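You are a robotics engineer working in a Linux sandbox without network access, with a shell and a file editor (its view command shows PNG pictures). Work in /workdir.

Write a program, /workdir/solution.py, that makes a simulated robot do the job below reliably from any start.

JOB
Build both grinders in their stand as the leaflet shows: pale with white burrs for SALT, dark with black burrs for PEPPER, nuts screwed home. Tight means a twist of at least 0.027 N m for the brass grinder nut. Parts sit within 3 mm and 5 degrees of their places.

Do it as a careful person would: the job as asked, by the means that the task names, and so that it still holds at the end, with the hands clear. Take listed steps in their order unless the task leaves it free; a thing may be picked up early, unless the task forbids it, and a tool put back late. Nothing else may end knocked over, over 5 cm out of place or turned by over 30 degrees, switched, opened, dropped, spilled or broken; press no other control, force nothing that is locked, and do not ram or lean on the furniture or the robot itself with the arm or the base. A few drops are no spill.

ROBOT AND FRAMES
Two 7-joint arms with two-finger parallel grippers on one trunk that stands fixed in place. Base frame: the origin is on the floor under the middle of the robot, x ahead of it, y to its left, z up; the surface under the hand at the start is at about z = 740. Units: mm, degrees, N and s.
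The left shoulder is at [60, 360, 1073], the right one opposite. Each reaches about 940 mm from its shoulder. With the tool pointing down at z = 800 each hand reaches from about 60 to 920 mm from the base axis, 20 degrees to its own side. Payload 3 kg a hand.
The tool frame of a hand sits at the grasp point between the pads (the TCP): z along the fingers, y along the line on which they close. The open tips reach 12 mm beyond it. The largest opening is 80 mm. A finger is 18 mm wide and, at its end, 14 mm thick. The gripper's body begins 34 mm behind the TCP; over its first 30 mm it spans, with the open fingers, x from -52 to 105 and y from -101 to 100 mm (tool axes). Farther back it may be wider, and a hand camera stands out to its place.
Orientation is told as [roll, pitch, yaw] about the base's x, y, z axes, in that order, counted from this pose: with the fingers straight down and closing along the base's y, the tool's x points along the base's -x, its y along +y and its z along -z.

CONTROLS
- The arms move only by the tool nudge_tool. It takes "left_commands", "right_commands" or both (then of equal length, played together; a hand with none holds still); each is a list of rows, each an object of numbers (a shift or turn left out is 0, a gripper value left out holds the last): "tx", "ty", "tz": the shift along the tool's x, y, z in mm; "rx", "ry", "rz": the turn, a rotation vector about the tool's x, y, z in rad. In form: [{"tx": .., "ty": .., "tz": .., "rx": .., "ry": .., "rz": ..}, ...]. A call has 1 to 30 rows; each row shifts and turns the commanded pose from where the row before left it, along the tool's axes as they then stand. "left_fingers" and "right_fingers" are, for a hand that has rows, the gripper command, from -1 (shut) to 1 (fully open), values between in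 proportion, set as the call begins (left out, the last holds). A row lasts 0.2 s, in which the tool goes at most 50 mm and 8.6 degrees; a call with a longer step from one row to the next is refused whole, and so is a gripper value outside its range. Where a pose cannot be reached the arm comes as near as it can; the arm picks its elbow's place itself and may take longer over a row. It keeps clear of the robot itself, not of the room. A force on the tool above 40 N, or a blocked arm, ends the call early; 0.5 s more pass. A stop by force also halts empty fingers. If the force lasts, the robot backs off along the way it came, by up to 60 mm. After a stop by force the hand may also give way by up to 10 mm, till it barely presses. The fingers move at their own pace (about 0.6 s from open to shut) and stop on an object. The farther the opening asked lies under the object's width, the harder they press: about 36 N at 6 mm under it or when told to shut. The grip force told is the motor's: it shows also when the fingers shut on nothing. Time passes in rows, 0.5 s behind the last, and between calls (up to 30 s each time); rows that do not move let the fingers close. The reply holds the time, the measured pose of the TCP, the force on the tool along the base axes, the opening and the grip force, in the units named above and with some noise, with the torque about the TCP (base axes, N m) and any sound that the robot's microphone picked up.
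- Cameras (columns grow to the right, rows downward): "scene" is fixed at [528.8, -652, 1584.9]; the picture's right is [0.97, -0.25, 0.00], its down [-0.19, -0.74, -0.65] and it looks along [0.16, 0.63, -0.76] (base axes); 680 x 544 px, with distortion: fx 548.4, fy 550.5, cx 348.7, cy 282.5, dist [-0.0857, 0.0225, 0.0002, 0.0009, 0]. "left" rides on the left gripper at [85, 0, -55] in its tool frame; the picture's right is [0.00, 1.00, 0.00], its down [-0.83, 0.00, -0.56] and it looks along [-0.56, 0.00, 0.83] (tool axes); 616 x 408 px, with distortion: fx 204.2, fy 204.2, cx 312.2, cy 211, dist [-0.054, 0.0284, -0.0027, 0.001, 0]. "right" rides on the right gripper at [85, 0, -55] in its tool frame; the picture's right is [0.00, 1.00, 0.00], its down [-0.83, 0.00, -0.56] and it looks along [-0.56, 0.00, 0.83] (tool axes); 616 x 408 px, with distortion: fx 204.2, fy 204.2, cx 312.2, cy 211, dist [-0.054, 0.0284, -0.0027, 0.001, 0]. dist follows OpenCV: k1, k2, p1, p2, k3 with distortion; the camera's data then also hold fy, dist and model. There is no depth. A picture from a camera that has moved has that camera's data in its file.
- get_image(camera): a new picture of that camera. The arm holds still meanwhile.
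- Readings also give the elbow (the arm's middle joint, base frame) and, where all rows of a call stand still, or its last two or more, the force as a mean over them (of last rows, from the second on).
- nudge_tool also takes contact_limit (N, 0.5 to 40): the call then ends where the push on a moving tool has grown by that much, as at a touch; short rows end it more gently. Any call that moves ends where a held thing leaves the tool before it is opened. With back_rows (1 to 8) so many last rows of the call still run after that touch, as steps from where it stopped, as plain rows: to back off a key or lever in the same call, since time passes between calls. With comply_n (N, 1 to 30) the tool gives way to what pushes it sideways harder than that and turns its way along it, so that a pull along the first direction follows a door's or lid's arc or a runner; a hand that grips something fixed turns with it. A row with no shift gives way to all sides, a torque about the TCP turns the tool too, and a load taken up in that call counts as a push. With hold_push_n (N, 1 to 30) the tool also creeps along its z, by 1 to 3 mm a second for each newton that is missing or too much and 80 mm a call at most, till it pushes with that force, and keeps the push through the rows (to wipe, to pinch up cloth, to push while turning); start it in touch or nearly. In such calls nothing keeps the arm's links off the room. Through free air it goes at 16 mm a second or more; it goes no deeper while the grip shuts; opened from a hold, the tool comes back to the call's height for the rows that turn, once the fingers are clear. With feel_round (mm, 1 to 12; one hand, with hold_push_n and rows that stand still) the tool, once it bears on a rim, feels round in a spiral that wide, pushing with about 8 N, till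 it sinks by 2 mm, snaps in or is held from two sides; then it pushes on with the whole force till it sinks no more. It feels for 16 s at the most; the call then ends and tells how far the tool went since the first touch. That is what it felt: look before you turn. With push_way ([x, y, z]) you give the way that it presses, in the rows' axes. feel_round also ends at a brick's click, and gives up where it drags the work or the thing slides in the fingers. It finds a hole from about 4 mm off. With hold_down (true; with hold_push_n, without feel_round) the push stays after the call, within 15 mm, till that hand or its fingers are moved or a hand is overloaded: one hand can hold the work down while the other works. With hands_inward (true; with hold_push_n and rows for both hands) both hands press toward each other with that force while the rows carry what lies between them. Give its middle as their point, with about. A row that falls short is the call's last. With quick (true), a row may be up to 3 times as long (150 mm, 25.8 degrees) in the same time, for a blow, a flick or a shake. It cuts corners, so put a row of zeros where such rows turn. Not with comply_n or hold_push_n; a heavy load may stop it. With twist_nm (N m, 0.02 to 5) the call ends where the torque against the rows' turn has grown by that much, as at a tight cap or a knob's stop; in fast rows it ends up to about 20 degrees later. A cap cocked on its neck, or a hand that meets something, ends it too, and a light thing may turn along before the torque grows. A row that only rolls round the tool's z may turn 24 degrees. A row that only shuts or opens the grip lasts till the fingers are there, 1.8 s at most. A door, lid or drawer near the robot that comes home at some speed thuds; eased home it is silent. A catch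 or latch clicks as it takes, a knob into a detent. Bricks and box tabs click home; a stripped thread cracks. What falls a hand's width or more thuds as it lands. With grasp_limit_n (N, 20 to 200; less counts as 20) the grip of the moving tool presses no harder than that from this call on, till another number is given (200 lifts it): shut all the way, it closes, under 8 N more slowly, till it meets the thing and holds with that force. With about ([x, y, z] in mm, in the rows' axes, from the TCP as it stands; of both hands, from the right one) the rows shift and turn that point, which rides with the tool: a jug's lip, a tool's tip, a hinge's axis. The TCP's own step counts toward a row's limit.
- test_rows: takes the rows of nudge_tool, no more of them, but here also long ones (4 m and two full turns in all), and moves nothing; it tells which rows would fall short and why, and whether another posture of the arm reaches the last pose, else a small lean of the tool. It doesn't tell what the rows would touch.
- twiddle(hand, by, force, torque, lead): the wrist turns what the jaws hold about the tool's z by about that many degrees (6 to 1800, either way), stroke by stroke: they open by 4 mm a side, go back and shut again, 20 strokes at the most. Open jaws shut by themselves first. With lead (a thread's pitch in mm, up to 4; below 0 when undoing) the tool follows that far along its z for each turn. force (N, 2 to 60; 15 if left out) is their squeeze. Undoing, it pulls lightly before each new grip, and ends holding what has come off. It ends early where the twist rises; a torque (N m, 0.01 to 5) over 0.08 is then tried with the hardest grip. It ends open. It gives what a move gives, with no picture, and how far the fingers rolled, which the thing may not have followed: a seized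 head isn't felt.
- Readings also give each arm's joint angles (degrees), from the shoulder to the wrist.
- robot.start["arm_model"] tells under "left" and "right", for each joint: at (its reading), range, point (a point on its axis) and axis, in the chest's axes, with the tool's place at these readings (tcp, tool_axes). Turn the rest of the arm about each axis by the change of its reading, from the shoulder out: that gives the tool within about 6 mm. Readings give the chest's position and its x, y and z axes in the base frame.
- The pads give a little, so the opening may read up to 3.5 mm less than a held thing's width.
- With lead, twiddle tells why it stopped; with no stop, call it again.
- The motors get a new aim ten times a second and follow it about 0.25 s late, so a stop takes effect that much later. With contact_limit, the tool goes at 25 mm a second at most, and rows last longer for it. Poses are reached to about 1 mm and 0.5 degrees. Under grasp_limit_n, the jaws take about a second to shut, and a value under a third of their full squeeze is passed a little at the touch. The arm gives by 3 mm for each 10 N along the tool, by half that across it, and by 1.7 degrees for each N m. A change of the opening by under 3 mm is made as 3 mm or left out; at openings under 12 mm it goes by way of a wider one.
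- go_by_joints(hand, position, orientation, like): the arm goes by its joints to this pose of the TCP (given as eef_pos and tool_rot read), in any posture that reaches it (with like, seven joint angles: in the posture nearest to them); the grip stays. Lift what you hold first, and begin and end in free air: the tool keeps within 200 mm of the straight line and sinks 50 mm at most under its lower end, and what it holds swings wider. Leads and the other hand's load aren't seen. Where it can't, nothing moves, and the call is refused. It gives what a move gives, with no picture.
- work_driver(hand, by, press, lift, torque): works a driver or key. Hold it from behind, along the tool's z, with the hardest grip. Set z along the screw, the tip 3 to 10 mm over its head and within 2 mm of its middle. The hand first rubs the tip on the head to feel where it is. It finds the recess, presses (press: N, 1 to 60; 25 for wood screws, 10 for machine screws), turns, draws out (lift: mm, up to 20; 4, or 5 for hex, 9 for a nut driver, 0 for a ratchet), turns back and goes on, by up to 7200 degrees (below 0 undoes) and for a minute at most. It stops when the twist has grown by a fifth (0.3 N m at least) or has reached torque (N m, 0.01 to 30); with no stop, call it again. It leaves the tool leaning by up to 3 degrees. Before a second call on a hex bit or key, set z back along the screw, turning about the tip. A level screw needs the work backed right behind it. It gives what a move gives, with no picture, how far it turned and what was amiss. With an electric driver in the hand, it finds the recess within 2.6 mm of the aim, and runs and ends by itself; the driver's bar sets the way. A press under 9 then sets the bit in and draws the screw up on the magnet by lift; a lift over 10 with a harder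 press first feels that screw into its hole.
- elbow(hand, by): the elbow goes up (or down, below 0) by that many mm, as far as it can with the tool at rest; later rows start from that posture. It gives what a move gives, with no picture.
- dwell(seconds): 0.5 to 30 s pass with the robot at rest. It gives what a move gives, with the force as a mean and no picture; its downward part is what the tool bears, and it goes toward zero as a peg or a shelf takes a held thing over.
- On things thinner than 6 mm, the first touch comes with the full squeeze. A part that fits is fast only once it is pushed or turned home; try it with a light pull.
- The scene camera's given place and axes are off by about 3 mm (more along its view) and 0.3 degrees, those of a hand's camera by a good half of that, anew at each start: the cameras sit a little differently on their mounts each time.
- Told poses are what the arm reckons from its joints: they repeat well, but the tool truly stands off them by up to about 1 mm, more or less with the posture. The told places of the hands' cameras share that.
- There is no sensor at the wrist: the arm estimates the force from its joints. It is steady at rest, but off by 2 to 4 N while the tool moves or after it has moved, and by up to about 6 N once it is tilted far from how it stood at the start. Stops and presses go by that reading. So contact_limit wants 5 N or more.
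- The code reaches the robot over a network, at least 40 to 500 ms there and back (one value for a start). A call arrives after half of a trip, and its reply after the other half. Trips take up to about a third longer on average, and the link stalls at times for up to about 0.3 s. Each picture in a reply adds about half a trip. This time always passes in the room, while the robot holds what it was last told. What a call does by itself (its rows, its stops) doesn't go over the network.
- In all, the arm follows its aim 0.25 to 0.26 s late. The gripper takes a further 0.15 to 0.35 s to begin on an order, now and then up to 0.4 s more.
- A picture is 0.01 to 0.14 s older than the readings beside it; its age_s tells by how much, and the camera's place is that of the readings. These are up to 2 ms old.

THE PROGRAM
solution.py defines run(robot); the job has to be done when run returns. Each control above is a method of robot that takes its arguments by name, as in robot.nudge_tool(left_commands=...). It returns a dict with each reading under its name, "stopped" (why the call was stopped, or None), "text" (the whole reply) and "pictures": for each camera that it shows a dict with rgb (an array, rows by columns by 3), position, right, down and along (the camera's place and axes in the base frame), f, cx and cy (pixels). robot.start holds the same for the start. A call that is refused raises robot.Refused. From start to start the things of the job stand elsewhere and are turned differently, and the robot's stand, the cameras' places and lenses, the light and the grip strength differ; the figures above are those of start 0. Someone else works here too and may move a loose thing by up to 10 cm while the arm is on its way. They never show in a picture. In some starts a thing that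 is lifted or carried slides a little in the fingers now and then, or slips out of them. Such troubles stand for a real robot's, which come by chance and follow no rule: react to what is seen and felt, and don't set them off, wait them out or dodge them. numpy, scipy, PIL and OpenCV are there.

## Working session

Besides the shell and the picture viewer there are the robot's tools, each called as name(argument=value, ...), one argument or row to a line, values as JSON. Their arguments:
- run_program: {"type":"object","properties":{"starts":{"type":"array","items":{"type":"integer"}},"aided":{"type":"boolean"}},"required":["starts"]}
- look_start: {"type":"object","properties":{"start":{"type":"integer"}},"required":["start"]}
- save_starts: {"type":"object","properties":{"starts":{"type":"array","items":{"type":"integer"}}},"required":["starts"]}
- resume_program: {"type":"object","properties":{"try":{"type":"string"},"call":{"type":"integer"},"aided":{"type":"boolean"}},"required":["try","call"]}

Start 0 reads:
t: 0.0
left_eef_pos: [602.2, 265.8, 1087.5]
left_tool_rot: [0.0, 0.0, 0.0]
left_contact_force: [0.0, 0.0, 0.0]
left_moment: [0.0, 0.0, 0.0]
left_grip_width: 80.1
left_gripper_force: 0.1
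left_joint angles: [7.5, -0.3, 2.3, 116.4, 0.0, 63.9, 9.8]
left_elbow: [139.8, 346.1, 1388.8]
right_eef_pos: [545.2, -199.3, 1044.1]
right_tool_rot: [0.0, 0.0, 0.0]
right_contact_force: [0.0, 0.0, 0.0]
right_moment: [0.0, 0.0, 0.0]
right_grip_width: 80.1
right_gripper_force: 0.0
right_joint angles: [13.2, -4.5, 5.1, 128.0, 0.5, 56.5, 18.0]
right_elbow: [113.9, -340.1, 1394.2]
chest position: [-0.0, 0.1, 1073.2]
chest axes: [[1.0, -0.0004, 0.0], [0.0004, 1.0, 0.0], [0.0, 0.0, 1.0]]
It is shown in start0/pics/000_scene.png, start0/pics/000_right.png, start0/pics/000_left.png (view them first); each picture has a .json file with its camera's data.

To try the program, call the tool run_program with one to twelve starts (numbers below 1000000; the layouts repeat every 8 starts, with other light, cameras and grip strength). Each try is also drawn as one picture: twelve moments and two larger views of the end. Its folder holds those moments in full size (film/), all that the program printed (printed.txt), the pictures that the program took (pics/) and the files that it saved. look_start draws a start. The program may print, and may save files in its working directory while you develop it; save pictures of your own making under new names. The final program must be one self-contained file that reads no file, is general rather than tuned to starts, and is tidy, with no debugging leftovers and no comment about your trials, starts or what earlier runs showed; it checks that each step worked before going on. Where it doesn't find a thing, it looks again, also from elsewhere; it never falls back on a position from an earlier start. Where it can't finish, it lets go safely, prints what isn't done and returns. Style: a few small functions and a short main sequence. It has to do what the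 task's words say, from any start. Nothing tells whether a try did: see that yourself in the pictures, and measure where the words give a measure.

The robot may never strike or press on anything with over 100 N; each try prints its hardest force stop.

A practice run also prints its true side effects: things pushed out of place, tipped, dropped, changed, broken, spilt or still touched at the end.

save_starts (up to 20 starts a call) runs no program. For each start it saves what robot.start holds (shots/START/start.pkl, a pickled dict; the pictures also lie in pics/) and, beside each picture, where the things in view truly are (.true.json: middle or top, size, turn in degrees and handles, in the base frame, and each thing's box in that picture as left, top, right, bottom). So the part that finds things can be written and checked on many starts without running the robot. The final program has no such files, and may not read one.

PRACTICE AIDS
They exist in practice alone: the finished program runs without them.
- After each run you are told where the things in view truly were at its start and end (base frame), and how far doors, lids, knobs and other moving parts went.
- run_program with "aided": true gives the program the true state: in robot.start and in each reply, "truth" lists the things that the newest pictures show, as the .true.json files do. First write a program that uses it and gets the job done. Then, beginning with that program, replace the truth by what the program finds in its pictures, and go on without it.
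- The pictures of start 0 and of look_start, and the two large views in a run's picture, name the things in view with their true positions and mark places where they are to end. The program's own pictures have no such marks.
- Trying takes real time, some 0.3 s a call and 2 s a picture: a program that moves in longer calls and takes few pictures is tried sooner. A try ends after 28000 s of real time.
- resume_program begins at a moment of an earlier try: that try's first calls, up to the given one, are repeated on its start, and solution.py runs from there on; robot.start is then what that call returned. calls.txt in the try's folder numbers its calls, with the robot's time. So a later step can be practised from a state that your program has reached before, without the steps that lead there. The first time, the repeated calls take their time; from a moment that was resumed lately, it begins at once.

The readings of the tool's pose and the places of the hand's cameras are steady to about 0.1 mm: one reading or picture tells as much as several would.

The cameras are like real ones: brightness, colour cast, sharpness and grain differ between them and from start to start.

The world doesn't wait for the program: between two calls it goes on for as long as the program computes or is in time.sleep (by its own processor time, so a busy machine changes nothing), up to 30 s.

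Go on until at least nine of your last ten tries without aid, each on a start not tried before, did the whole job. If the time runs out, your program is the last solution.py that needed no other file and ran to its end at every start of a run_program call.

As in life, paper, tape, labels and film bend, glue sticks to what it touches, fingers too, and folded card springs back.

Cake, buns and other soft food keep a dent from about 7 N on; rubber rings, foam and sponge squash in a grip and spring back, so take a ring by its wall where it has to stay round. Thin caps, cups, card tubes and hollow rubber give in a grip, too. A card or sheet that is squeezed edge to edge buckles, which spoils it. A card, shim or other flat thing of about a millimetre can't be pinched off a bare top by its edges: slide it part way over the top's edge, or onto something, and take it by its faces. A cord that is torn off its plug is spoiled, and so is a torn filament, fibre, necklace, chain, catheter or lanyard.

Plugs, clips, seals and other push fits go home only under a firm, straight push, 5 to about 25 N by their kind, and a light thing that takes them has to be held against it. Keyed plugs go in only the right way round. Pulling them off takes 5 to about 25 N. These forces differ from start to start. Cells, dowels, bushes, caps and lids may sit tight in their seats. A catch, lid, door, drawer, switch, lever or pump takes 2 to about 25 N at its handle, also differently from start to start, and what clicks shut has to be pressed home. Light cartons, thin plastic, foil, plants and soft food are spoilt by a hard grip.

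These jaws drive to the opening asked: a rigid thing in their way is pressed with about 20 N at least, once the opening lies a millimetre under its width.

```bash
cd /workdir; ls -laR . | head -50; cat start0/pics/*.json
```

```text
.:
total 16
drwxr-xr-x  4 agent agent 4096 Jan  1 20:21 .
drwxr-xr-x 22 root  root  4096 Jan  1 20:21 ..
drwxr-xr-x  2 agent agent 4096 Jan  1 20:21 pics
drwxr-xr-x  3 agent agent 4096 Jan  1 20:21 start0

./pics:
total 8
drwxr-xr-x 2 agent agent 4096 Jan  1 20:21 .
drwxr-xr-x 4 agent agent 4096 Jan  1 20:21 ..

./start0:
total 12
drwxr-xr-x 3 agent agent 4096 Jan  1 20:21 .
drwxr-xr-x 4 agent agent 4096 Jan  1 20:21 ..
drwxr-xr-x 2 agent agent 4096 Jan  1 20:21 pics

./start0/pics:
total 1228
drwxr-xr-x 2 agent agent   4096 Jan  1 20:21 .
drwxr-xr-x 3 agent agent   4096 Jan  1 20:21 ..
-rw-r--r-- 1 agent agent    269 Jan  1  1970 000_left.json
-rw-r--r-- 1 agent agent 404543 Jan  1  1970 000_left.png
-rw-r--r-- 1 agent agent    269 Jan  1  1970 000_right.json
-rw-r--r-- 1 agent agent 355655 Jan  1  1970 000_right.png
-rw-r--r-- 1 agent agent    274 Jan  1  1970 000_scene.json
-rw-r--r-- 1 agent agent 471808 Jan  1  1970 000_scene.png
{"position": [517.6, 266.5, 1143.1], "right": [0.001, 1.0, -0.0004], "down": [0.8271, -0.0006, 0.562], "along": [0.562, -0.0008, -0.8271], "f": 204.2, "cx": 312.2, "cy": 211.0, "fy": 204.2, "dist": [-0.054, 0.0284, -0.0027, 0.001, 0], "model": "radial", "age_s": 0.041}{"position": [460.5, -199.0, 1099.0], "right": [0.0014, 1.0, 0.0], "down": [0.8274, -0.0012, 0.5616], "along": [0.5616, -0.0007, -0.8274], "f": 204.2, "cx": 312.2, "cy": 211.0, "fy": 204.2, "dist": [-0.054, 0.0284, -0.0027, 0.001, 0], "model": "radial", "age_s": 0.037}{"position": [528.8, -652.0, 1584.9], "right": [0.9677, -0.252, 0.0], "down": [-0.1921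, -0.7377, -0.6472], "along": [0.1631, 0.6263, -0.7623], "f": 548.4, "cx": 348.7, "cy": 282.5, "fy": 550.5, "dist": [-0.0857, 0.0225, 0.0002, 0.0009, 0], "model": "radial", "age_s": 0.028}
```

View /workdir/start0/pics/000_scene.png

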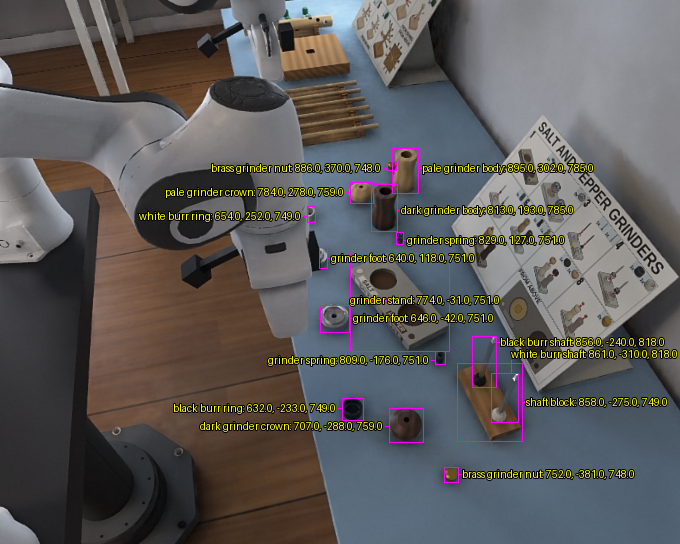

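View /workdir/start0/pics/000_right.png

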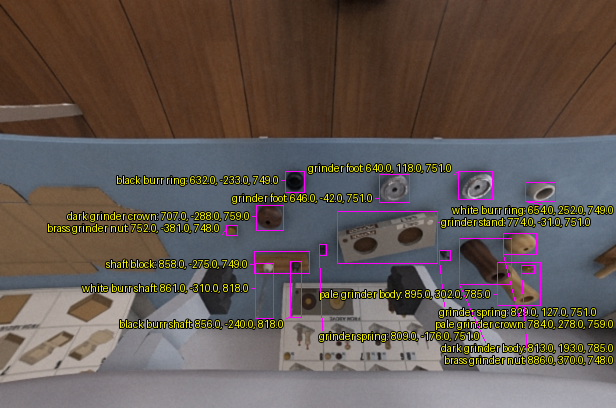

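View /workdir/start0/pics/000_left.png

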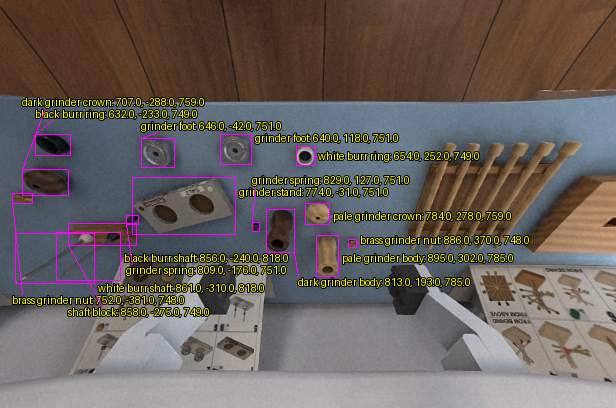

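save_starts(
  starts=[0,1,2,3,4,5,6,7,8,9,10,11,12,13,14,15],
)

```text
shots/0: start.pkl, pics/000_scene.true.json, pics/000_right.true.json, pics/000_left.true.json
shots/1: start.pkl, pics/000_scene.true.json, pics/000_right.true.json, pics/000_left.true.json
shots/2: start.pkl, pics/000_scene.true.json, pics/000_right.true.json, pics/000_left.true.json
shots/3: start.pkl, pics/000_scene.true.json, pics/000_right.true.json, pics/000_left.true.json
shots/4: start.pkl, pics/000_scene.true.json, pics/000_right.true.json, pics/000_left.true.json
shots/5: start.pkl, pics/000_scene.true.json, pics/000_right.true.json, pics/000_left.true.json
shots/6: start.pkl, pics/000_scene.true.json, pics/000_right.true.json, pics/000_left.true.json
shots/7: start.pkl, pics/000_scene.true.json, pics/000_right.true.json, pics/000_left.true.json
shots/8: start.pkl, pics/000_scene.true.json, pics/000_right.true.json, pics/000_left.true.json
shots/9: start.pkl, pics/000_scene.true.json, pics/000_right.true.json, pics/000_left.true.json
shots/10: start.pkl, pics/000_scene.true.json, pics/000_right.true.json, pics/000_left.true.json
shots/11: start.pkl, pics/000_scene.true.json, pics/000_right.true.json, pics/000_left.true.json
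shots/12: start.pkl, pics/000_scene.true.json, pics/000_right.true.json, pics/000_left.true.json
shots/13: start.pkl, pics/000_scene.true.json, pics/000_right.true.json, pics/000_left.true.json
shots/14: start.pkl, pics/000_scene.true.json, pics/000_right.true.json, pics/000_left.true.json
shots/15: start.pkl, pics/000_scene.true.json, pics/000_right.true.json, pics/000_left.true.json
```

```bash
cd /workdir; ls -R shots | head -40; cat shots/0/pics/*scene.true.json; nproc; free -g; python -V; pip list 2>/dev/null
```

```text
shots:
0
1
10
11
12
13
14
15
2
3
4
5
6
7
8
9

shots/0:
pics
start.pkl

shots/0/pics:
000_left.json
000_left.png
000_left.true.json
000_right.json
000_right.png
000_right.true.json
000_scene.json
000_scene.png
000_scene.true.json

shots/1:
pics
start.pkl

shots/1/pics:
000_left.json
000_left.png
{"time_s": 0.0, "things": [{"name": "grinder stand", "centre": [774.0, -31.0, 751.0], "size": [210.0, 88.0, 22.0], "yaw": -74.0, "tilt": 0, "foot_top_z": [740.0, 762.0], "box": [350, 253, 449, 351]}, {"name": "grinder foot", "centre": [640.0, 118.0, 751.0], "size": [54.0, 54.0, 22.0], "yaw": -84.0, "tilt": 0, "foot_top_z": [740.0, 762.0], "box": [319, 247, 327, 268]}, {"name": "white burr shaft", "centre": [861.0, -310.0, 818.0], "size": [24.0, 24.0, 143.0], "yaw": -86.0, "tilt": 0, "foot_top_z": [747.0, 890.0], "box": [491, 373, 518, 422]}, {"name": "white burr ring", "centre": [654.0, 252.0, 749.0], "size": [34.0, 34.0, 18.0], "yaw": -58.0, "tilt": 0, "foot_top_z": [740.0, 758.0], "box": [307, 206, 315, 222]}, {"name": "grinder spring", "centre": [829.0, 127.0, 751.0], "size": [14.0, 14.0, 22.0], "yaw": -107.0, "tilt": 0, "foot_top_z": [740.0, 762.0], "box": [396, 232, 403, 244]}, {"name": "pale grinder body", "centre": [895.0, 302.0, 785.0], "size": [54.0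, 54.0, 90.0], "yaw": -94.0, "tilt": 0, "foot_top_z": [740.0, 830.0], "box": [392, 148, 418, 193]}, {"name": "pale grinder crown", "centre": [784.0, 278.0, 759.0], "size": [52.0, 52.0, 39.0], "yaw": -73.0, "tilt": 0, "foot_top_z": [740.0, 779.0], "box": [350, 182, 373, 203]}, {"name": "grinder foot", "centre": [646.0, -42.0, 751.0], "size": [54.0, 54.0, 22.0], "yaw": -58.0, "tilt": 0, "foot_top_z": [740.0, 762.0], "box": [320, 305, 349, 332]}, {"name": "black burr shaft", "centre": [856.0, -240.0, 818.0], "size": [24.0, 24.0, 143.0], "yaw": -86.0, "tilt": 0, "foot_top_z": [747.0, 890.0], "box": [472, 336, 496, 387]}, {"name": "black burr ring", "centre": [632.0, -233.0, 749.0], "size": [34.0, 34.0, 18.0], "yaw": -67.0, "tilt": 0, "foot_top_z": [740.0, 758.0], "box": [342, 398, 363, 420]}, {"name": "grinder spring", "centre": [809.0, -176.0, 751.0], "size": [14.0, 14.0, 22.0], "yaw": -97.0, "tilt": 0, "foot_top_z": [740.0, 762.0], "box": [435, 351, 445, 364]}, {"name": "dark grinder body", "centre": [813.0, 193.0, 785.0], "size": [54.0, 54.0, 90.0], "yaw": -80.0, "tilt": 0, "foot_top_z": [740.0, 830.0], "box": [371, 184, 397, 231]}, {"name": "dark grinder crown", "centre": [707.0, -288.0, 759.0], "size": [52.0, 52.0, 39.0], "yaw": -72.0, "tilt": 0, "foot_top_z": [740.0, 779.0], "box": [389, 408, 423, 442]}, {"name": "brass grinder nut", "centre": [886.0, 370.0, 748.0], "size": [20.0, 20.0, 17.0], "yaw": -130.0, "tilt": 0, "foot_top_z": [740.0, 757.0], "box": [387, 161, 396, 170]}, {"name": "brass grinder nut", "centre": [752.0, -381.0, 748.0], "size": [20.0, 20.0, 17.0], "yaw": -68.0, "tilt": 0, "foot_top_z": [740.0, 757.0], "box": [444, 467, 458, 482]}, {"name": "shaft block", "centre": [858.0, -275.0, 749.0], "size": [130.0, 52.0, 18.0], "yaw": -86.0, "tilt": 0, "foot_top_z":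 [740.0, 758.0], "box": [457, 363, 522, 441]}]}2
               total        used        free      shared  buff/cache   available
Mem:               3           0           3           0           0           3
Swap:              0           0           0
Python 3.13.15
```

```bash
cd /workdir; python -c "
import pickle,json,numpy as np,cv2,scipy,PIL
print(np.__version__,cv2.__version__,scipy.__version__)
s=pickle.load(open('shots/0/start.pkl','rb'))
for k,v in s.items():
    if k!='pictures': print(k,repr(v)[:3000])
print({k:(v if k!='rgb' else v.shape) for k,v in s['pictures']['left'].items()})
for i in range(16):
    s=pickle.load(open(f'shots/{i}/start.pkl','rb'))
    print('---',i,s['left_eef_pos'],s['right_eef_pos'],s['chest position'],s['pictures']['scene']['position'],s['pictures']['scene']['rgb'].shape,s['pictures']['left']['f'],s['pictures']['left']['rgb'].shape)
    if i<9:
      seen={}
      for c in ['scene','left','right']:
        for t in json.load(open(f'shots/{i}/pics/000_{c}.true.json'))['things']:
            seen[(t['name'],tuple(t['centre']))]=t
      for k in sorted(seen): print('   ',k,seen[k]['yaw'],seen[k]['size'],seen[k]['tilt'])
"; python -c "import torch" ; python -c "import sklearn"; python -c "import matplotlib"; which gcc g++
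```

```text
2.3.5 4.12.0 1.16.1
stopped None
text 't: 0.0\nleft_eef_pos: [602.2, 265.8, 1087.5]\nleft_tool_rot: [0.0, 0.0, 0.0]\nleft_contact_force: [0.0, 0.0, 0.0]\nleft_moment: [0.0, 0.0, 0.0]\nleft_grip_width: 80.1\nleft_gripper_force: 0.1\nleft_joint angles: [7.5, -0.3, 2.3, 116.4, 0.0, 63.9, 9.8]\nleft_elbow: [139.8, 346.1, 1388.8]\nright_eef_pos: [545.2, -199.3, 1044.1]\nright_tool_rot: [0.0, 0.0, 0.0]\nright_contact_force: [0.0, 0.0, 0.0]\nright_moment: [0.0, 0.0, 0.0]\nright_grip_width: 80.1\nright_gripper_force: 0.0\nright_joint angles: [13.2, -4.5, 5.1, 128.0, 0.5, 56.5, 18.0]\nright_elbow: [113.9, -340.1, 1394.2]\nchest position: [-0.0, 0.1, 1073.2]\nchest axes: [[1.0, -0.0004, 0.0], [0.0004, 1.0, 0.0], [0.0, 0.0, 1.0]]'
t 0.0
left_eef_pos [602.2, 265.8, 1087.5]
left_tool_rot [0.0, 0.0, 0.0]
left_contact_force [0.0, 0.0, 0.0]
left_moment [0.0, 0.0, 0.0]
left_grip_width 80.1
left_gripper_force 0.1
left_joint angles [7.5, -0.3, 2.3, 116.4, 0.0, 63.9, 9.8]
left_elbow [139.8, 346.1, 1388.8]
right_eef_pos [545.2, -199.3, 1044.1]
right_tool_rot [0.0, 0.0, 0.0]
right_contact_force [0.0, 0.0, 0.0]
right_moment [0.0, 0.0, 0.0]
right_grip_width 80.1
right_gripper_force 0.0
right_joint angles [13.2, -4.5, 5.1, 128.0, 0.5, 56.5, 18.0]
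right_elbow [113.9, -340.1, 1394.2]
chest position [-0.0, 0.1, 1073.2]
chest axes [[1.0, -0.0004, 0.0], [0.0004, 1.0, 0.0], [0.0, 0.0, 1.0]]
arm_model {'left': {'at': [7.54, -0.3, 2.28, 116.41, 0.04, 63.9, 9.82], 'range': [[-164.0, 164.0], [-99.0, 99.0], [-164.0, 164.0], [6.0, 174.0], [-164.0, 164.0], [-33.0, 179.0], [-209.0, 119.0]], 'point': [[60.0, 360.0, 0.0], [60.0, 360.0, 0.0], [58.4, 360.2, 316.0], [139.6, 346.1, 316.4], [515.2, 281.1, 221.5], [515.2, 281.1, 221.5], [601.9, 266.1, 114.5]], 'axis': [[0.0, 0.0, -1.0], [0.1313, 0.9913, 0.0], [0.0052, -0.0007, -1.0], [0.1706, 0.9853, 0.0002], [-0.8848, 0.1531, 0.4401], [0.1704, 0.9854, -0.0004], [0.0001, 0.0004, 1.0]], 'slides': [False, False, False, False, False, False, False], 'tcp': [601.9, 266.1, 14.5], 'tool_axes': [[-1.0, -0.0002, 0.0001], [-0.0002, 1.0, -0.0004], [-0.0001, -0.0004, -1.0]]}, 'right': {'at': [13.22, -4.46, 5.05, 127.97, 0.48, 56.5, 18.0], 'range': [[-164.0, 164.0], [-99.0, 99.0], [-164.0, 164.0], [6.0, 174.0], [-164.0, 164.0], [-33.0, 179.0], [-209.0, 119.0]], 'point': [[60.0, -360.0, 0.0], [60.0, -360.0, 0.0], [36.1, -365.6, 315.0], [114.2, -339.8, 321.4], [461.8, -226.2, 178.1], [461.8, -226.2, 178.1], [545.4, -199.0, 71.1]], 'axis': [[0.0, 0.0, 1.0], [-0.2287, 0.9735, 0.0], [-0.0756, -0.0178, 0.997], [-0.3133, 0.9496, -0.0068], [0.7928, 0.2576, -0.5523], [-0.3089, 0.9511, 0.0002], [-0.0005, 0.0, -1.0]], 'slides': [False, False, False, False, False, False, False], 'tcp': [545.3, -199.0, -28.9], 'tool_axes': [[-1.0, 0.0002, 0.0005], [0.0002, 1.0, 0.0], [-0.0005, 0.0, -1.0]]}}
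{'position': array([ 517.6,  266.5, 1143.1]), 'right': array([ 1.e-03,  1.e+00, -4.e-04]), 'down': array([ 8.271e-01, -6.000e-04,  5.620e-01]), 'along': array([ 5.620e-01, -8.000e-04, -8.271e-01]), 'f': 204.2, 'cx': 312.2, 'cy': 211.0, 'fy': 204.2, 'dist': array([-0.054 ,  0.0284, -0.0027,  0.001 ,  0.    ]), 'model': 'radial', 'age_s': 0.041, 'rgb': (408, 616, 3)}
--- 0 [602.2, 265.8, 1087.5] [545.2, -199.3, 1044.1] [-0.0, 0.1, 1073.2] [ 528.8 -652.  1584.9] (544, 680, 3) 204.2 (408, 616, 3)
    ('black burr ring', (632.0, -233.0, 749.0)) -67.0 [34.0, 34.0, 18.0] 0
    ('black burr shaft', (856.0, -240.0, 818.0)) -86.0 [24.0, 24.0, 143.0] 0
    ('brass grinder nut', (752.0, -381.0, 748.0)) -68.0 [20.0, 20.0, 17.0] 0
    ('brass grinder nut', (886.0, 370.0, 748.0)) -130.0 [20.0, 20.0, 17.0] 0
    ('dark grinder body', (813.0, 193.0, 785.0)) -80.0 [54.0, 54.0, 90.0] 0
    ('dark grinder crown', (707.0, -288.0, 759.0)) -72.0 [52.0, 52.0, 39.0] 0
    ('grinder foot', (640.0, 118.0, 751.0)) -84.0 [54.0, 54.0, 22.0] 0
    ('grinder foot', (646.0, -42.0, 751.0)) -58.0 [54.0, 54.0, 22.0] 0
    ('grinder spring', (809.0, -176.0, 751.0)) -97.0 [14.0, 14.0, 22.0] 0
    ('grinder spring', (829.0, 127.0, 751.0)) -107.0 [14.0, 14.0, 22.0] 0
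    ('grinder stand', (774.0, -31.0, 751.0)) -74.0 [210.0, 88.0, 22.0] 0
    ('pale grinder body', (895.0, 302.0, 785.0)) -94.0 [54.0, 54.0, 90.0] 0
    ('pale grinder crown', (784.0, 278.0, 759.0)) -73.0 [52.0, 52.0, 39.0] 0
    ('shaft block', (858.0, -275.0, 749.0)) -86.0 [130.0, 52.0, 18.0] 0
    ('white burr ring', (654.0, 252.0, 749.0)) -58.0 [34.0, 34.0, 18.0] 0
    ('white burr shaft', (861.0, -310.0, 818.0)) -86.0 [24.0, 24.0, 143.0] 0
--- 1 [642.4, 249.2, 1044.6] [591.3, -223.5, 1078.7] [-0.3, 0.1, 1072.9] [ 439.5 -706.  1447.9] (544, 680, 3) 204.2 (408, 616, 3)
    ('black burr ring', (693.0, -197.0, 749.0)) -88.0 [34.0, 34.0, 18.0] 0
    ('black burr shaft', (861.0, -211.0, 818.0)) -94.0 [24.0, 24.0, 143.0] 0
    ('brass grinder nut', (634.0, 282.0, 748.0)) -66.0 [20.0, 20.0, 17.0] 0
    ('brass grinder nut', (675.0, -379.0, 748.0)) -61.0 [20.0, 20.0, 17.0] 0
    ('dark grinder body', (880.0, 205.0, 785.0)) -113.0 [54.0, 54.0, 90.0] 0
    ('dark grinder crown', (725.0, -281.0, 759.0)) -54.0 [52.0, 52.0, 39.0] 0
    ('drying rack arm', (761.0, 528.0, 760.0)) -90.0 [20.0, 20.0, 272.0] 90
    ('grinder foot', (626.0, -187.0, 751.0)) -103.0 [54.0, 54.0, 22.0] 0
    ('grinder foot', (665.0, 177.0, 751.0)) -83.0 [54.0, 54.0, 22.0] 0
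    ('grinder spring', (775.0, -186.0, 751.0)) -58.0 [14.0, 14.0, 22.0] 0
    ('grinder spring', (813.0, 178.0, 751.0)) -104.0 [14.0, 14.0, 22.0] 0
    ('grinder stand', (758.0, -1.0, 751.0)) -119.0 [210.0, 88.0, 22.0] 0
    ('pale grinder body', (902.0, 324.0, 785.0)) -79.0 [54.0, 54.0, 90.0] 0
    ('pale grinder crown', (746.0, 245.0, 759.0)) -105.0 [52.0, 52.0, 39.0] 0
    ('white burr ring', (681.0, 270.0, 749.0)) -91.0 [34.0, 34.0, 18.0] 0
    ('white burr shaft', (856.0, -281.0, 818.0)) -94.0 [24.0, 24.0, 143.0] 0
--- 2 [512.8, 240.4, 1060.0] [577.3, -218.0, 1063.7] [-0.1, -0.0, 1073.0] [ 425.5  691.3 1912.9] (544, 680, 3) 204.2 (408, 616, 3)
    ('black burr ring', (715.0, -317.0, 749.0)) -88.0 [34.0, 34.0, 18.0] 0
    ('black burr shaft', (860.0, -251.0, 818.0)) -96.0 [24.0, 24.0, 143.0] 0
    ('brass grinder nut', (627.0, -342.0, 748.0)) -121.0 [20.0, 20.0, 17.0] 0
    ('brass grinder nut', (684.0, 372.0, 748.0)) -53.0 [20.0, 20.0, 17.0] 0
    ('dark grinder body', (882.0, 238.0, 785.0)) -97.0 [54.0, 54.0, 90.0] 0
    ('dark grinder crown', (751.0, -239.0, 759.0)) -77.0 [52.0, 52.0, 39.0] 0
    ('grinder foot', (627.0, 104.0, 751.0)) -116.0 [54.0, 54.0, 22.0] 0
    ('grinder foot', (641.0, -180.0, 751.0)) -54.0 [54.0, 54.0, 22.0] 0
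    ('grinder spring', (774.0, -176.0, 751.0)) -123.0 [14.0, 14.0, 22.0] 0
    ('grinder spring', (806.0, 140.0, 751.0)) -116.0 [14.0, 14.0, 22.0] 0
    ('grinder stand', (770.0, -1.0, 751.0)) -118.0 [210.0, 88.0, 22.0] 0
    ('pale grinder body', (916.0, 318.0, 785.0)) -74.0 [54.0, 54.0, 90.0] 0
    ('pale grinder crown', (747.0, 248.0, 759.0)) -95.0 [52.0, 52.0, 39.0] 0
    ('shaft block', (856.0, -286.0, 749.0)) -96.0 [130.0, 52.0, 18.0] 0
    ('white burr ring', (672.0, 284.0, 749.0)) -64.0 [34.0, 34.0, 18.0] 0
    ('white burr shaft', (852.0, -321.0, 818.0)) -96.0 [24.0, 24.0, 143.0] 0
--- 3 [494.0, 236.8, 1084.2] [528.7, -211.3, 1038.5] [-0.1, 0.1, 1073.0] [ 500.5 -713.5 1403.1] (544, 680, 3) 204.2 (408, 616, 3)
    ('black burr ring', (696.0, -254.0, 749.0)) -89.0 [34.0, 34.0, 18.0] 0
    ('black burr shaft', (903.0, -173.0, 818.0)) -93.0 [24.0, 24.0, 143.0] 0
    ('brass grinder nut', (686.0, 368.0, 748.0)) -111.0 [20.0, 20.0, 17.0] 0
    ('brass grinder nut', (737.0, -390.0, 748.0)) -79.0 [20.0, 20.0, 17.0] 0
    ('dark grinder body', (892.0, 137.0, 785.0)) -107.0 [54.0, 54.0, 90.0] 0
    ('dark grinder crown', (801.0, -259.0, 759.0)) -85.0 [52.0, 52.0, 39.0] 0
    ('grinder foot', (624.0, 141.0, 751.0)) -111.0 [54.0, 54.0, 22.0] 0
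    ('grinder foot', (628.0, -90.0, 751.0)) -111.0 [54.0, 54.0, 22.0] 0
    ('grinder spring', (682.0, 160.0, 751.0)) -93.0 [14.0, 14.0, 22.0] 0
    ('grinder spring', (719.0, -210.0, 751.0)) -71.0 [14.0, 14.0, 22.0] 0
    ('grinder stand', (751.0, -5.0, 751.0)) -72.0 [210.0, 88.0, 22.0] 0
    ('pale grinder body', (941.0, 270.0, 785.0)) -58.0 [54.0, 54.0, 90.0] 0
    ('pale grinder crown', (844.0, 216.0, 759.0)) -83.0 [52.0, 52.0, 39.0] 0
    ('white burr ring', (716.0, 292.0, 749.0)) -110.0 [34.0, 34.0, 18.0] 0
    ('white burr shaft', (899.0, -243.0, 818.0)) -93.0 [24.0, 24.0, 143.0] 0
--- 4 [503.3, 168.8, 1046.8] [458.9, -254.2, 1042.7] [0.1, -0.1, 1073.1] [ 550.6 -481.1 1592.2] (544, 680, 3) 204.2 (408, 616, 3)
    ('black burr ring', (643.0, -224.0, 749.0)) -97.0 [34.0, 34.0, 18.0] 0
    ('black burr shaft', (866.0, -219.0, 818.0)) -91.0 [24.0, 24.0, 143.0] 0
    ('brass grinder nut', (640.0, -279.0, 748.0)) -94.0 [20.0, 20.0, 17.0] 0
    ('brass grinder nut', (791.0, 399.0, 748.0)) -122.0 [20.0, 20.0, 17.0] 0
    ('dark grinder body', (855.0, 250.0, 785.0)) -78.0 [54.0, 54.0, 90.0] 0
    ('dark grinder crown', (743.0, -258.0, 759.0)) -68.0 [52.0, 52.0, 39.0] 0
    ('grinder foot', (655.0, -128.0, 751.0)) -99.0 [54.0, 54.0, 22.0] 0
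    ('grinder foot', (697.0, 143.0, 751.0)) -89.0 [54.0, 54.0, 22.0] 0
    ('grinder spring', (670.0, 89.0, 751.0)) -66.0 [14.0, 14.0, 22.0] 0
    ('grinder spring', (684.0, -191.0, 751.0)) -88.0 [14.0, 14.0, 22.0] 0
    ('grinder stand', (796.0, -43.0, 751.0)) -113.0 [210.0, 88.0, 22.0] 0
    ('pale grinder body', (945.0, 264.0, 785.0)) -91.0 [54.0, 54.0, 90.0] 0
    ('pale grinder crown', (748.0, 289.0, 759.0)) -101.0 [52.0, 52.0, 39.0] 0
    ('white burr ring', (633.0, 185.0, 749.0)) -94.0 [34.0, 34.0, 18.0] 0
    ('white burr shaft', (864.0, -289.0, 818.0)) -91.0 [24.0, 24.0, 143.0] 0
--- 5 [556.7, 206.6, 1032.8] [635.8, -229.8, 1020.4] [0.0, 0.1, 1072.9] [ 207.2 -993.3 1571.2] (544, 680, 3) 204.2 (408, 616, 3)
    ('black burr ring', (800.0, -182.0, 749.0)) -104.0 [34.0, 34.0, 18.0] 0
    ('black burr shaft', (887.0, -127.0, 818.0)) -94.0 [24.0, 24.0, 143.0] 0
    ('brass grinder nut', (725.0, 222.0, 748.0)) -81.0 [20.0, 20.0, 17.0] 0
    ('brass grinder nut', (799.0, -387.0, 748.0)) -89.0 [20.0, 20.0, 17.0] 0
    ('dark grinder body', (859.0, 238.0, 785.0)) -100.0 [54.0, 54.0, 90.0] 0
    ('dark grinder crown', (762.0, -290.0, 759.0)) -97.0 [52.0, 52.0, 39.0] 0
    ('grinder foot', (624.0, -183.0, 751.0)) -105.0 [54.0, 54.0, 22.0] 0
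    ('grinder foot', (638.0, 165.0, 751.0)) -82.0 [54.0, 54.0, 22.0] 0
    ('grinder spring', (718.0, -186.0, 751.0)) -82.0 [14.0, 14.0, 22.0] 0
    ('grinder spring', (793.0, 160.0, 751.0)) -57.0 [14.0, 14.0, 22.0] 0
    ('grinder stand', (751.0, -7.0, 751.0)) -69.0 [210.0, 88.0, 22.0] 0
    ('pale grinder body', (861.0, 341.0, 785.0)) -113.0 [54.0, 54.0, 90.0] 0
    ('pale grinder crown', (763.0, 289.0, 759.0)) -73.0 [52.0, 52.0, 39.0] 0
    ('shaft block', (885.0, -162.0, 749.0)) -94.0 [130.0, 52.0, 18.0] 0
    ('white burr ring', (620.0, 236.0, 749.0)) -115.0 [34.0, 34.0, 18.0] 0
    ('white burr shaft', (882.0, -197.0, 818.0)) -94.0 [24.0, 24.0, 143.0] 0
--- 6 [582.0, 228.5, 1076.6] [609.2, -276.7, 1061.3] [0.1, -0.1, 1072.8] [ 453.1  672.9 1458.8] (544, 680, 3) 204.2 (408, 616, 3)
    ('black burr ring', (600.0, -201.0, 749.0)) -93.0 [34.0, 34.0, 18.0] 0
    ('black burr shaft', (899.0, -166.0, 818.0)) -91.0 [24.0, 24.0, 143.0] 0
    ('brass grinder nut', (643.0, 359.0, 748.0)) -91.0 [20.0, 20.0, 17.0] 0
    ('brass grinder nut', (787.0, -398.0, 748.0)) -126.0 [20.0, 20.0, 17.0] 0
    ('dark grinder body', (837.0, 167.0, 785.0)) -104.0 [54.0, 54.0, 90.0] 0
    ('dark grinder crown', (684.0, -278.0, 759.0)) -105.0 [52.0, 52.0, 39.0] 0
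    ('grinder foot', (651.0, -44.0, 751.0)) -122.0 [54.0, 54.0, 22.0] 0
    ('grinder foot', (682.0, 97.0, 751.0)) -61.0 [54.0, 54.0, 22.0] 0
    ('grinder spring', (730.0, -221.0, 751.0)) -98.0 [14.0, 14.0, 22.0] 0
    ('grinder spring', (776.0, 208.0, 751.0)) -70.0 [14.0, 14.0, 22.0] 0
    ('grinder stand', (800.0, -47.0, 751.0)) -96.0 [210.0, 88.0, 22.0] 0
    ('pale grinder body', (887.0, 310.0, 785.0)) -85.0 [54.0, 54.0, 90.0] 0
    ('pale grinder crown', (694.0, 192.0, 759.0)) -97.0 [52.0, 52.0, 39.0] 0
    ('shaft block', (899.0, -201.0, 749.0)) -91.0 [130.0, 52.0, 18.0] 0
    ('white burr ring', (621.0, 222.0, 749.0)) -87.0 [34.0, 34.0, 18.0] 0
    ('white burr shaft', (898.0, -236.0, 818.0)) -91.0 [24.0, 24.0, 143.0] 0
--- 7 [562.4, 176.6, 1001.5] [583.8, -243.7, 1019.5] [0.0, -0.1, 1072.9] [ 392.4  682.8 1327.1] (544, 680, 3) 204.2 (408, 616, 3)
    ('black burr ring', (684.0, -215.0, 749.0)) -123.0 [34.0, 34.0, 18.0] 0
    ('black burr shaft', (867.0, -257.0, 818.0)) -72.0 [24.0, 24.0, 143.0] 0
    ('brass grinder nut', (625.0, -257.0, 748.0)) -96.0 [20.0, 20.0, 17.0] 0
    ('brass grinder nut', (660.0, 312.0, 748.0)) -126.0 [20.0, 20.0, 17.0] 0
    ('dark grinder body', (890.0, 216.0, 785.0)) -102.0 [54.0, 54.0, 90.0] 0
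    ('dark grinder crown', (778.0, -263.0, 759.0)) -84.0 [52.0, 52.0, 39.0] 0
    ('grinder foot', (630.0, 120.0, 751.0)) -88.0 [54.0, 54.0, 22.0] 0
    ('grinder foot', (641.0, -142.0, 751.0)) -78.0 [54.0, 54.0, 22.0] 0
    ('grinder spring', (800.0, -206.0, 751.0)) -69.0 [14.0, 14.0, 22.0] 0
    ('grinder spring', (818.0, 222.0, 751.0)) -63.0 [14.0, 14.0, 22.0] 0
    ('grinder stand', (790.0, -44.0, 751.0)) -77.0 [210.0, 88.0, 22.0] 0
    ('pale grinder body', (854.0, 316.0, 785.0)) -95.0 [54.0, 54.0, 90.0] 0
    ('pale grinder crown', (772.0, 286.0, 759.0)) -116.0 [52.0, 52.0, 39.0] 0
    ('shaft block', (878.0, -290.0, 749.0)) -72.0 [130.0, 52.0, 18.0] 0
    ('white burr ring', (690.0, 238.0, 749.0)) -98.0 [34.0, 34.0, 18.0] 0
    ('white burr shaft', (889.0, -323.0, 818.0)) -72.0 [24.0, 24.0, 143.0] 0
--- 8 [570.9, 174.9, 1009.3] [504.6, -263.6, 1079.5] [-0.1, 0.1, 1073.0] [ 463.5 -521.8 1676.6] (544, 680, 3) 204.2 (408, 616, 3)
    ('black burr ring', (632.0, -233.0, 749.0)) -67.0 [34.0, 34.0, 18.0] 0
    ('black burr shaft', (856.0, -240.0, 818.0)) -86.0 [24.0, 24.0, 143.0] 0
    ('brass grinder nut', (752.0, -381.0, 748.0)) -68.0 [20.0, 20.0, 17.0] 0
    ('brass grinder nut', (886.0, 370.0, 748.0)) -130.0 [20.0, 20.0, 17.0] 0
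    ('dark grinder body', (813.0, 193.0, 785.0)) -80.0 [54.0, 54.0, 90.0] 0
    ('dark grinder crown', (707.0, -288.0, 759.0)) -72.0 [52.0, 52.0, 39.0] 0
    ('grinder foot', (640.0, 118.0, 751.0)) -84.0 [54.0, 54.0, 22.0] 0
    ('grinder foot', (646.0, -42.0, 751.0)) -58.0 [54.0, 54.0, 22.0] 0
    ('grinder spring', (809.0, -176.0, 751.0)) -97.0 [14.0, 14.0, 22.0] 0
    ('grinder spring', (829.0, 127.0, 751.0)) -107.0 [14.0, 14.0, 22.0] 0
    ('grinder stand', (774.0, -31.0, 751.0)) -74.0 [210.0, 88.0, 22.0] 0
    ('pale grinder body', (895.0, 302.0, 785.0)) -94.0 [54.0, 54.0, 90.0] 0
    ('pale grinder crown', (784.0, 278.0, 759.0)) -73.0 [52.0, 52.0, 39.0] 0
    ('white burr ring', (654.0, 252.0, 749.0)) -58.0 [34.0, 34.0, 18.0] 0
    ('white burr shaft', (861.0, -310.0, 818.0)) -86.0 [24.0, 24.0, 143.0] 0
--- 9 [470.4, 260.0, 1078.6] [639.9, -251.4, 1055.0] [0.2, -0.0, 1072.9] [ 556.4  604.9 1560.9] (544, 680, 3) 204.2 (408, 616, 3)
--- 10 [475.6, 243.3, 1077.8] [479.3, -213.5, 1056.9] [-0.1, 0.0, 1073.1] [ 504.9  656.6 1492.3] (544, 680, 3) 204.2 (408, 616, 3)
--- 11 [573.9, 263.4, 1046.8] [567.8, -297.9, 1059.2] [0.0, -0.1, 1073.0] [ 394.2 -931.7 1668.6] (544, 680, 3) 204.2 (408, 616, 3)
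--- 12 [528.1, 214.5, 998.5] [590.6, -233.5, 1056.5] [0.1, -0.1, 1073.0] [ 520.7  639.9 1544.6] (544, 680, 3) 204.2 (408, 616, 3)
--- 13 [537.9, 201.3, 1064.6] [558.2, -186.1, 1007.0] [0.0, -0.2, 1073.1] [ 506.4  -85.2 1819.7] (544, 680, 3) 204.2 (408, 616, 3)
--- 14 [532.7, 149.5, 1019.2] [600.2, -348.5, 1081.2] [0.1, 0.0, 1073.0] [ 417.4  687.9 1422.6] (544, 680, 3) 204.2 (408, 616, 3)
--- 15 [630.1, 192.9, 1002.8] [572.8, -251.4, 1029.6] [-0.1, -0.2, 1073.0] [ 355.  -619.3 1887.4] (544, 680, 3) 204.2 (408, 616, 3)Traceback (most recent call last):
  File "<string>", line 1, in <module>
    import torch
ModuleNotFoundError: No module named 'torch'
Traceback (most recent call last):
  File "<string>", line 1, in <module>
    import sklearn
ModuleNotFoundError: No module named 'sklearn'
Traceback (most recent call last):
  File "<string>", line 1, in <module>
    import matplotlib
ModuleNotFoundError: No module named 'matplotlib'
which: no gcc in (/usr/local/sbin:/usr/local/bin:/usr/sbin:/usr/bin:/sbin:/bin)
which: no g++ in (/usr/local/sbin:/usr/local/bin:/usr/sbin:/usr/bin:/sbin:/bin)
```

```bash
cd /workdir; python -c "
import cv2,numpy as np
ims=[cv2.imread(f'shots/{i}/pics/000_scene.png') for i in range(8)]
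ims=[cv2.resize(i,(680,544)) for i in ims]
cv2.imwrite('pics/a.png',np.vstack([np.hstack(ims[0:2]),np.hstack(ims[2:4])]))
cv2.imwrite('pics/b.png',np.vstack([np.hstack(ims[4:6]),np.hstack(ims[6:8])]))
im=cv2.imread('shots/0/pics/000_scene.png')[100:400,430:680]
cv2.imwrite('pics/c.png',cv2.resize(im,None,fx=4,fy=4,interpolation=cv2.INTER_CUBIC))
"
```

```text
(no output)
```

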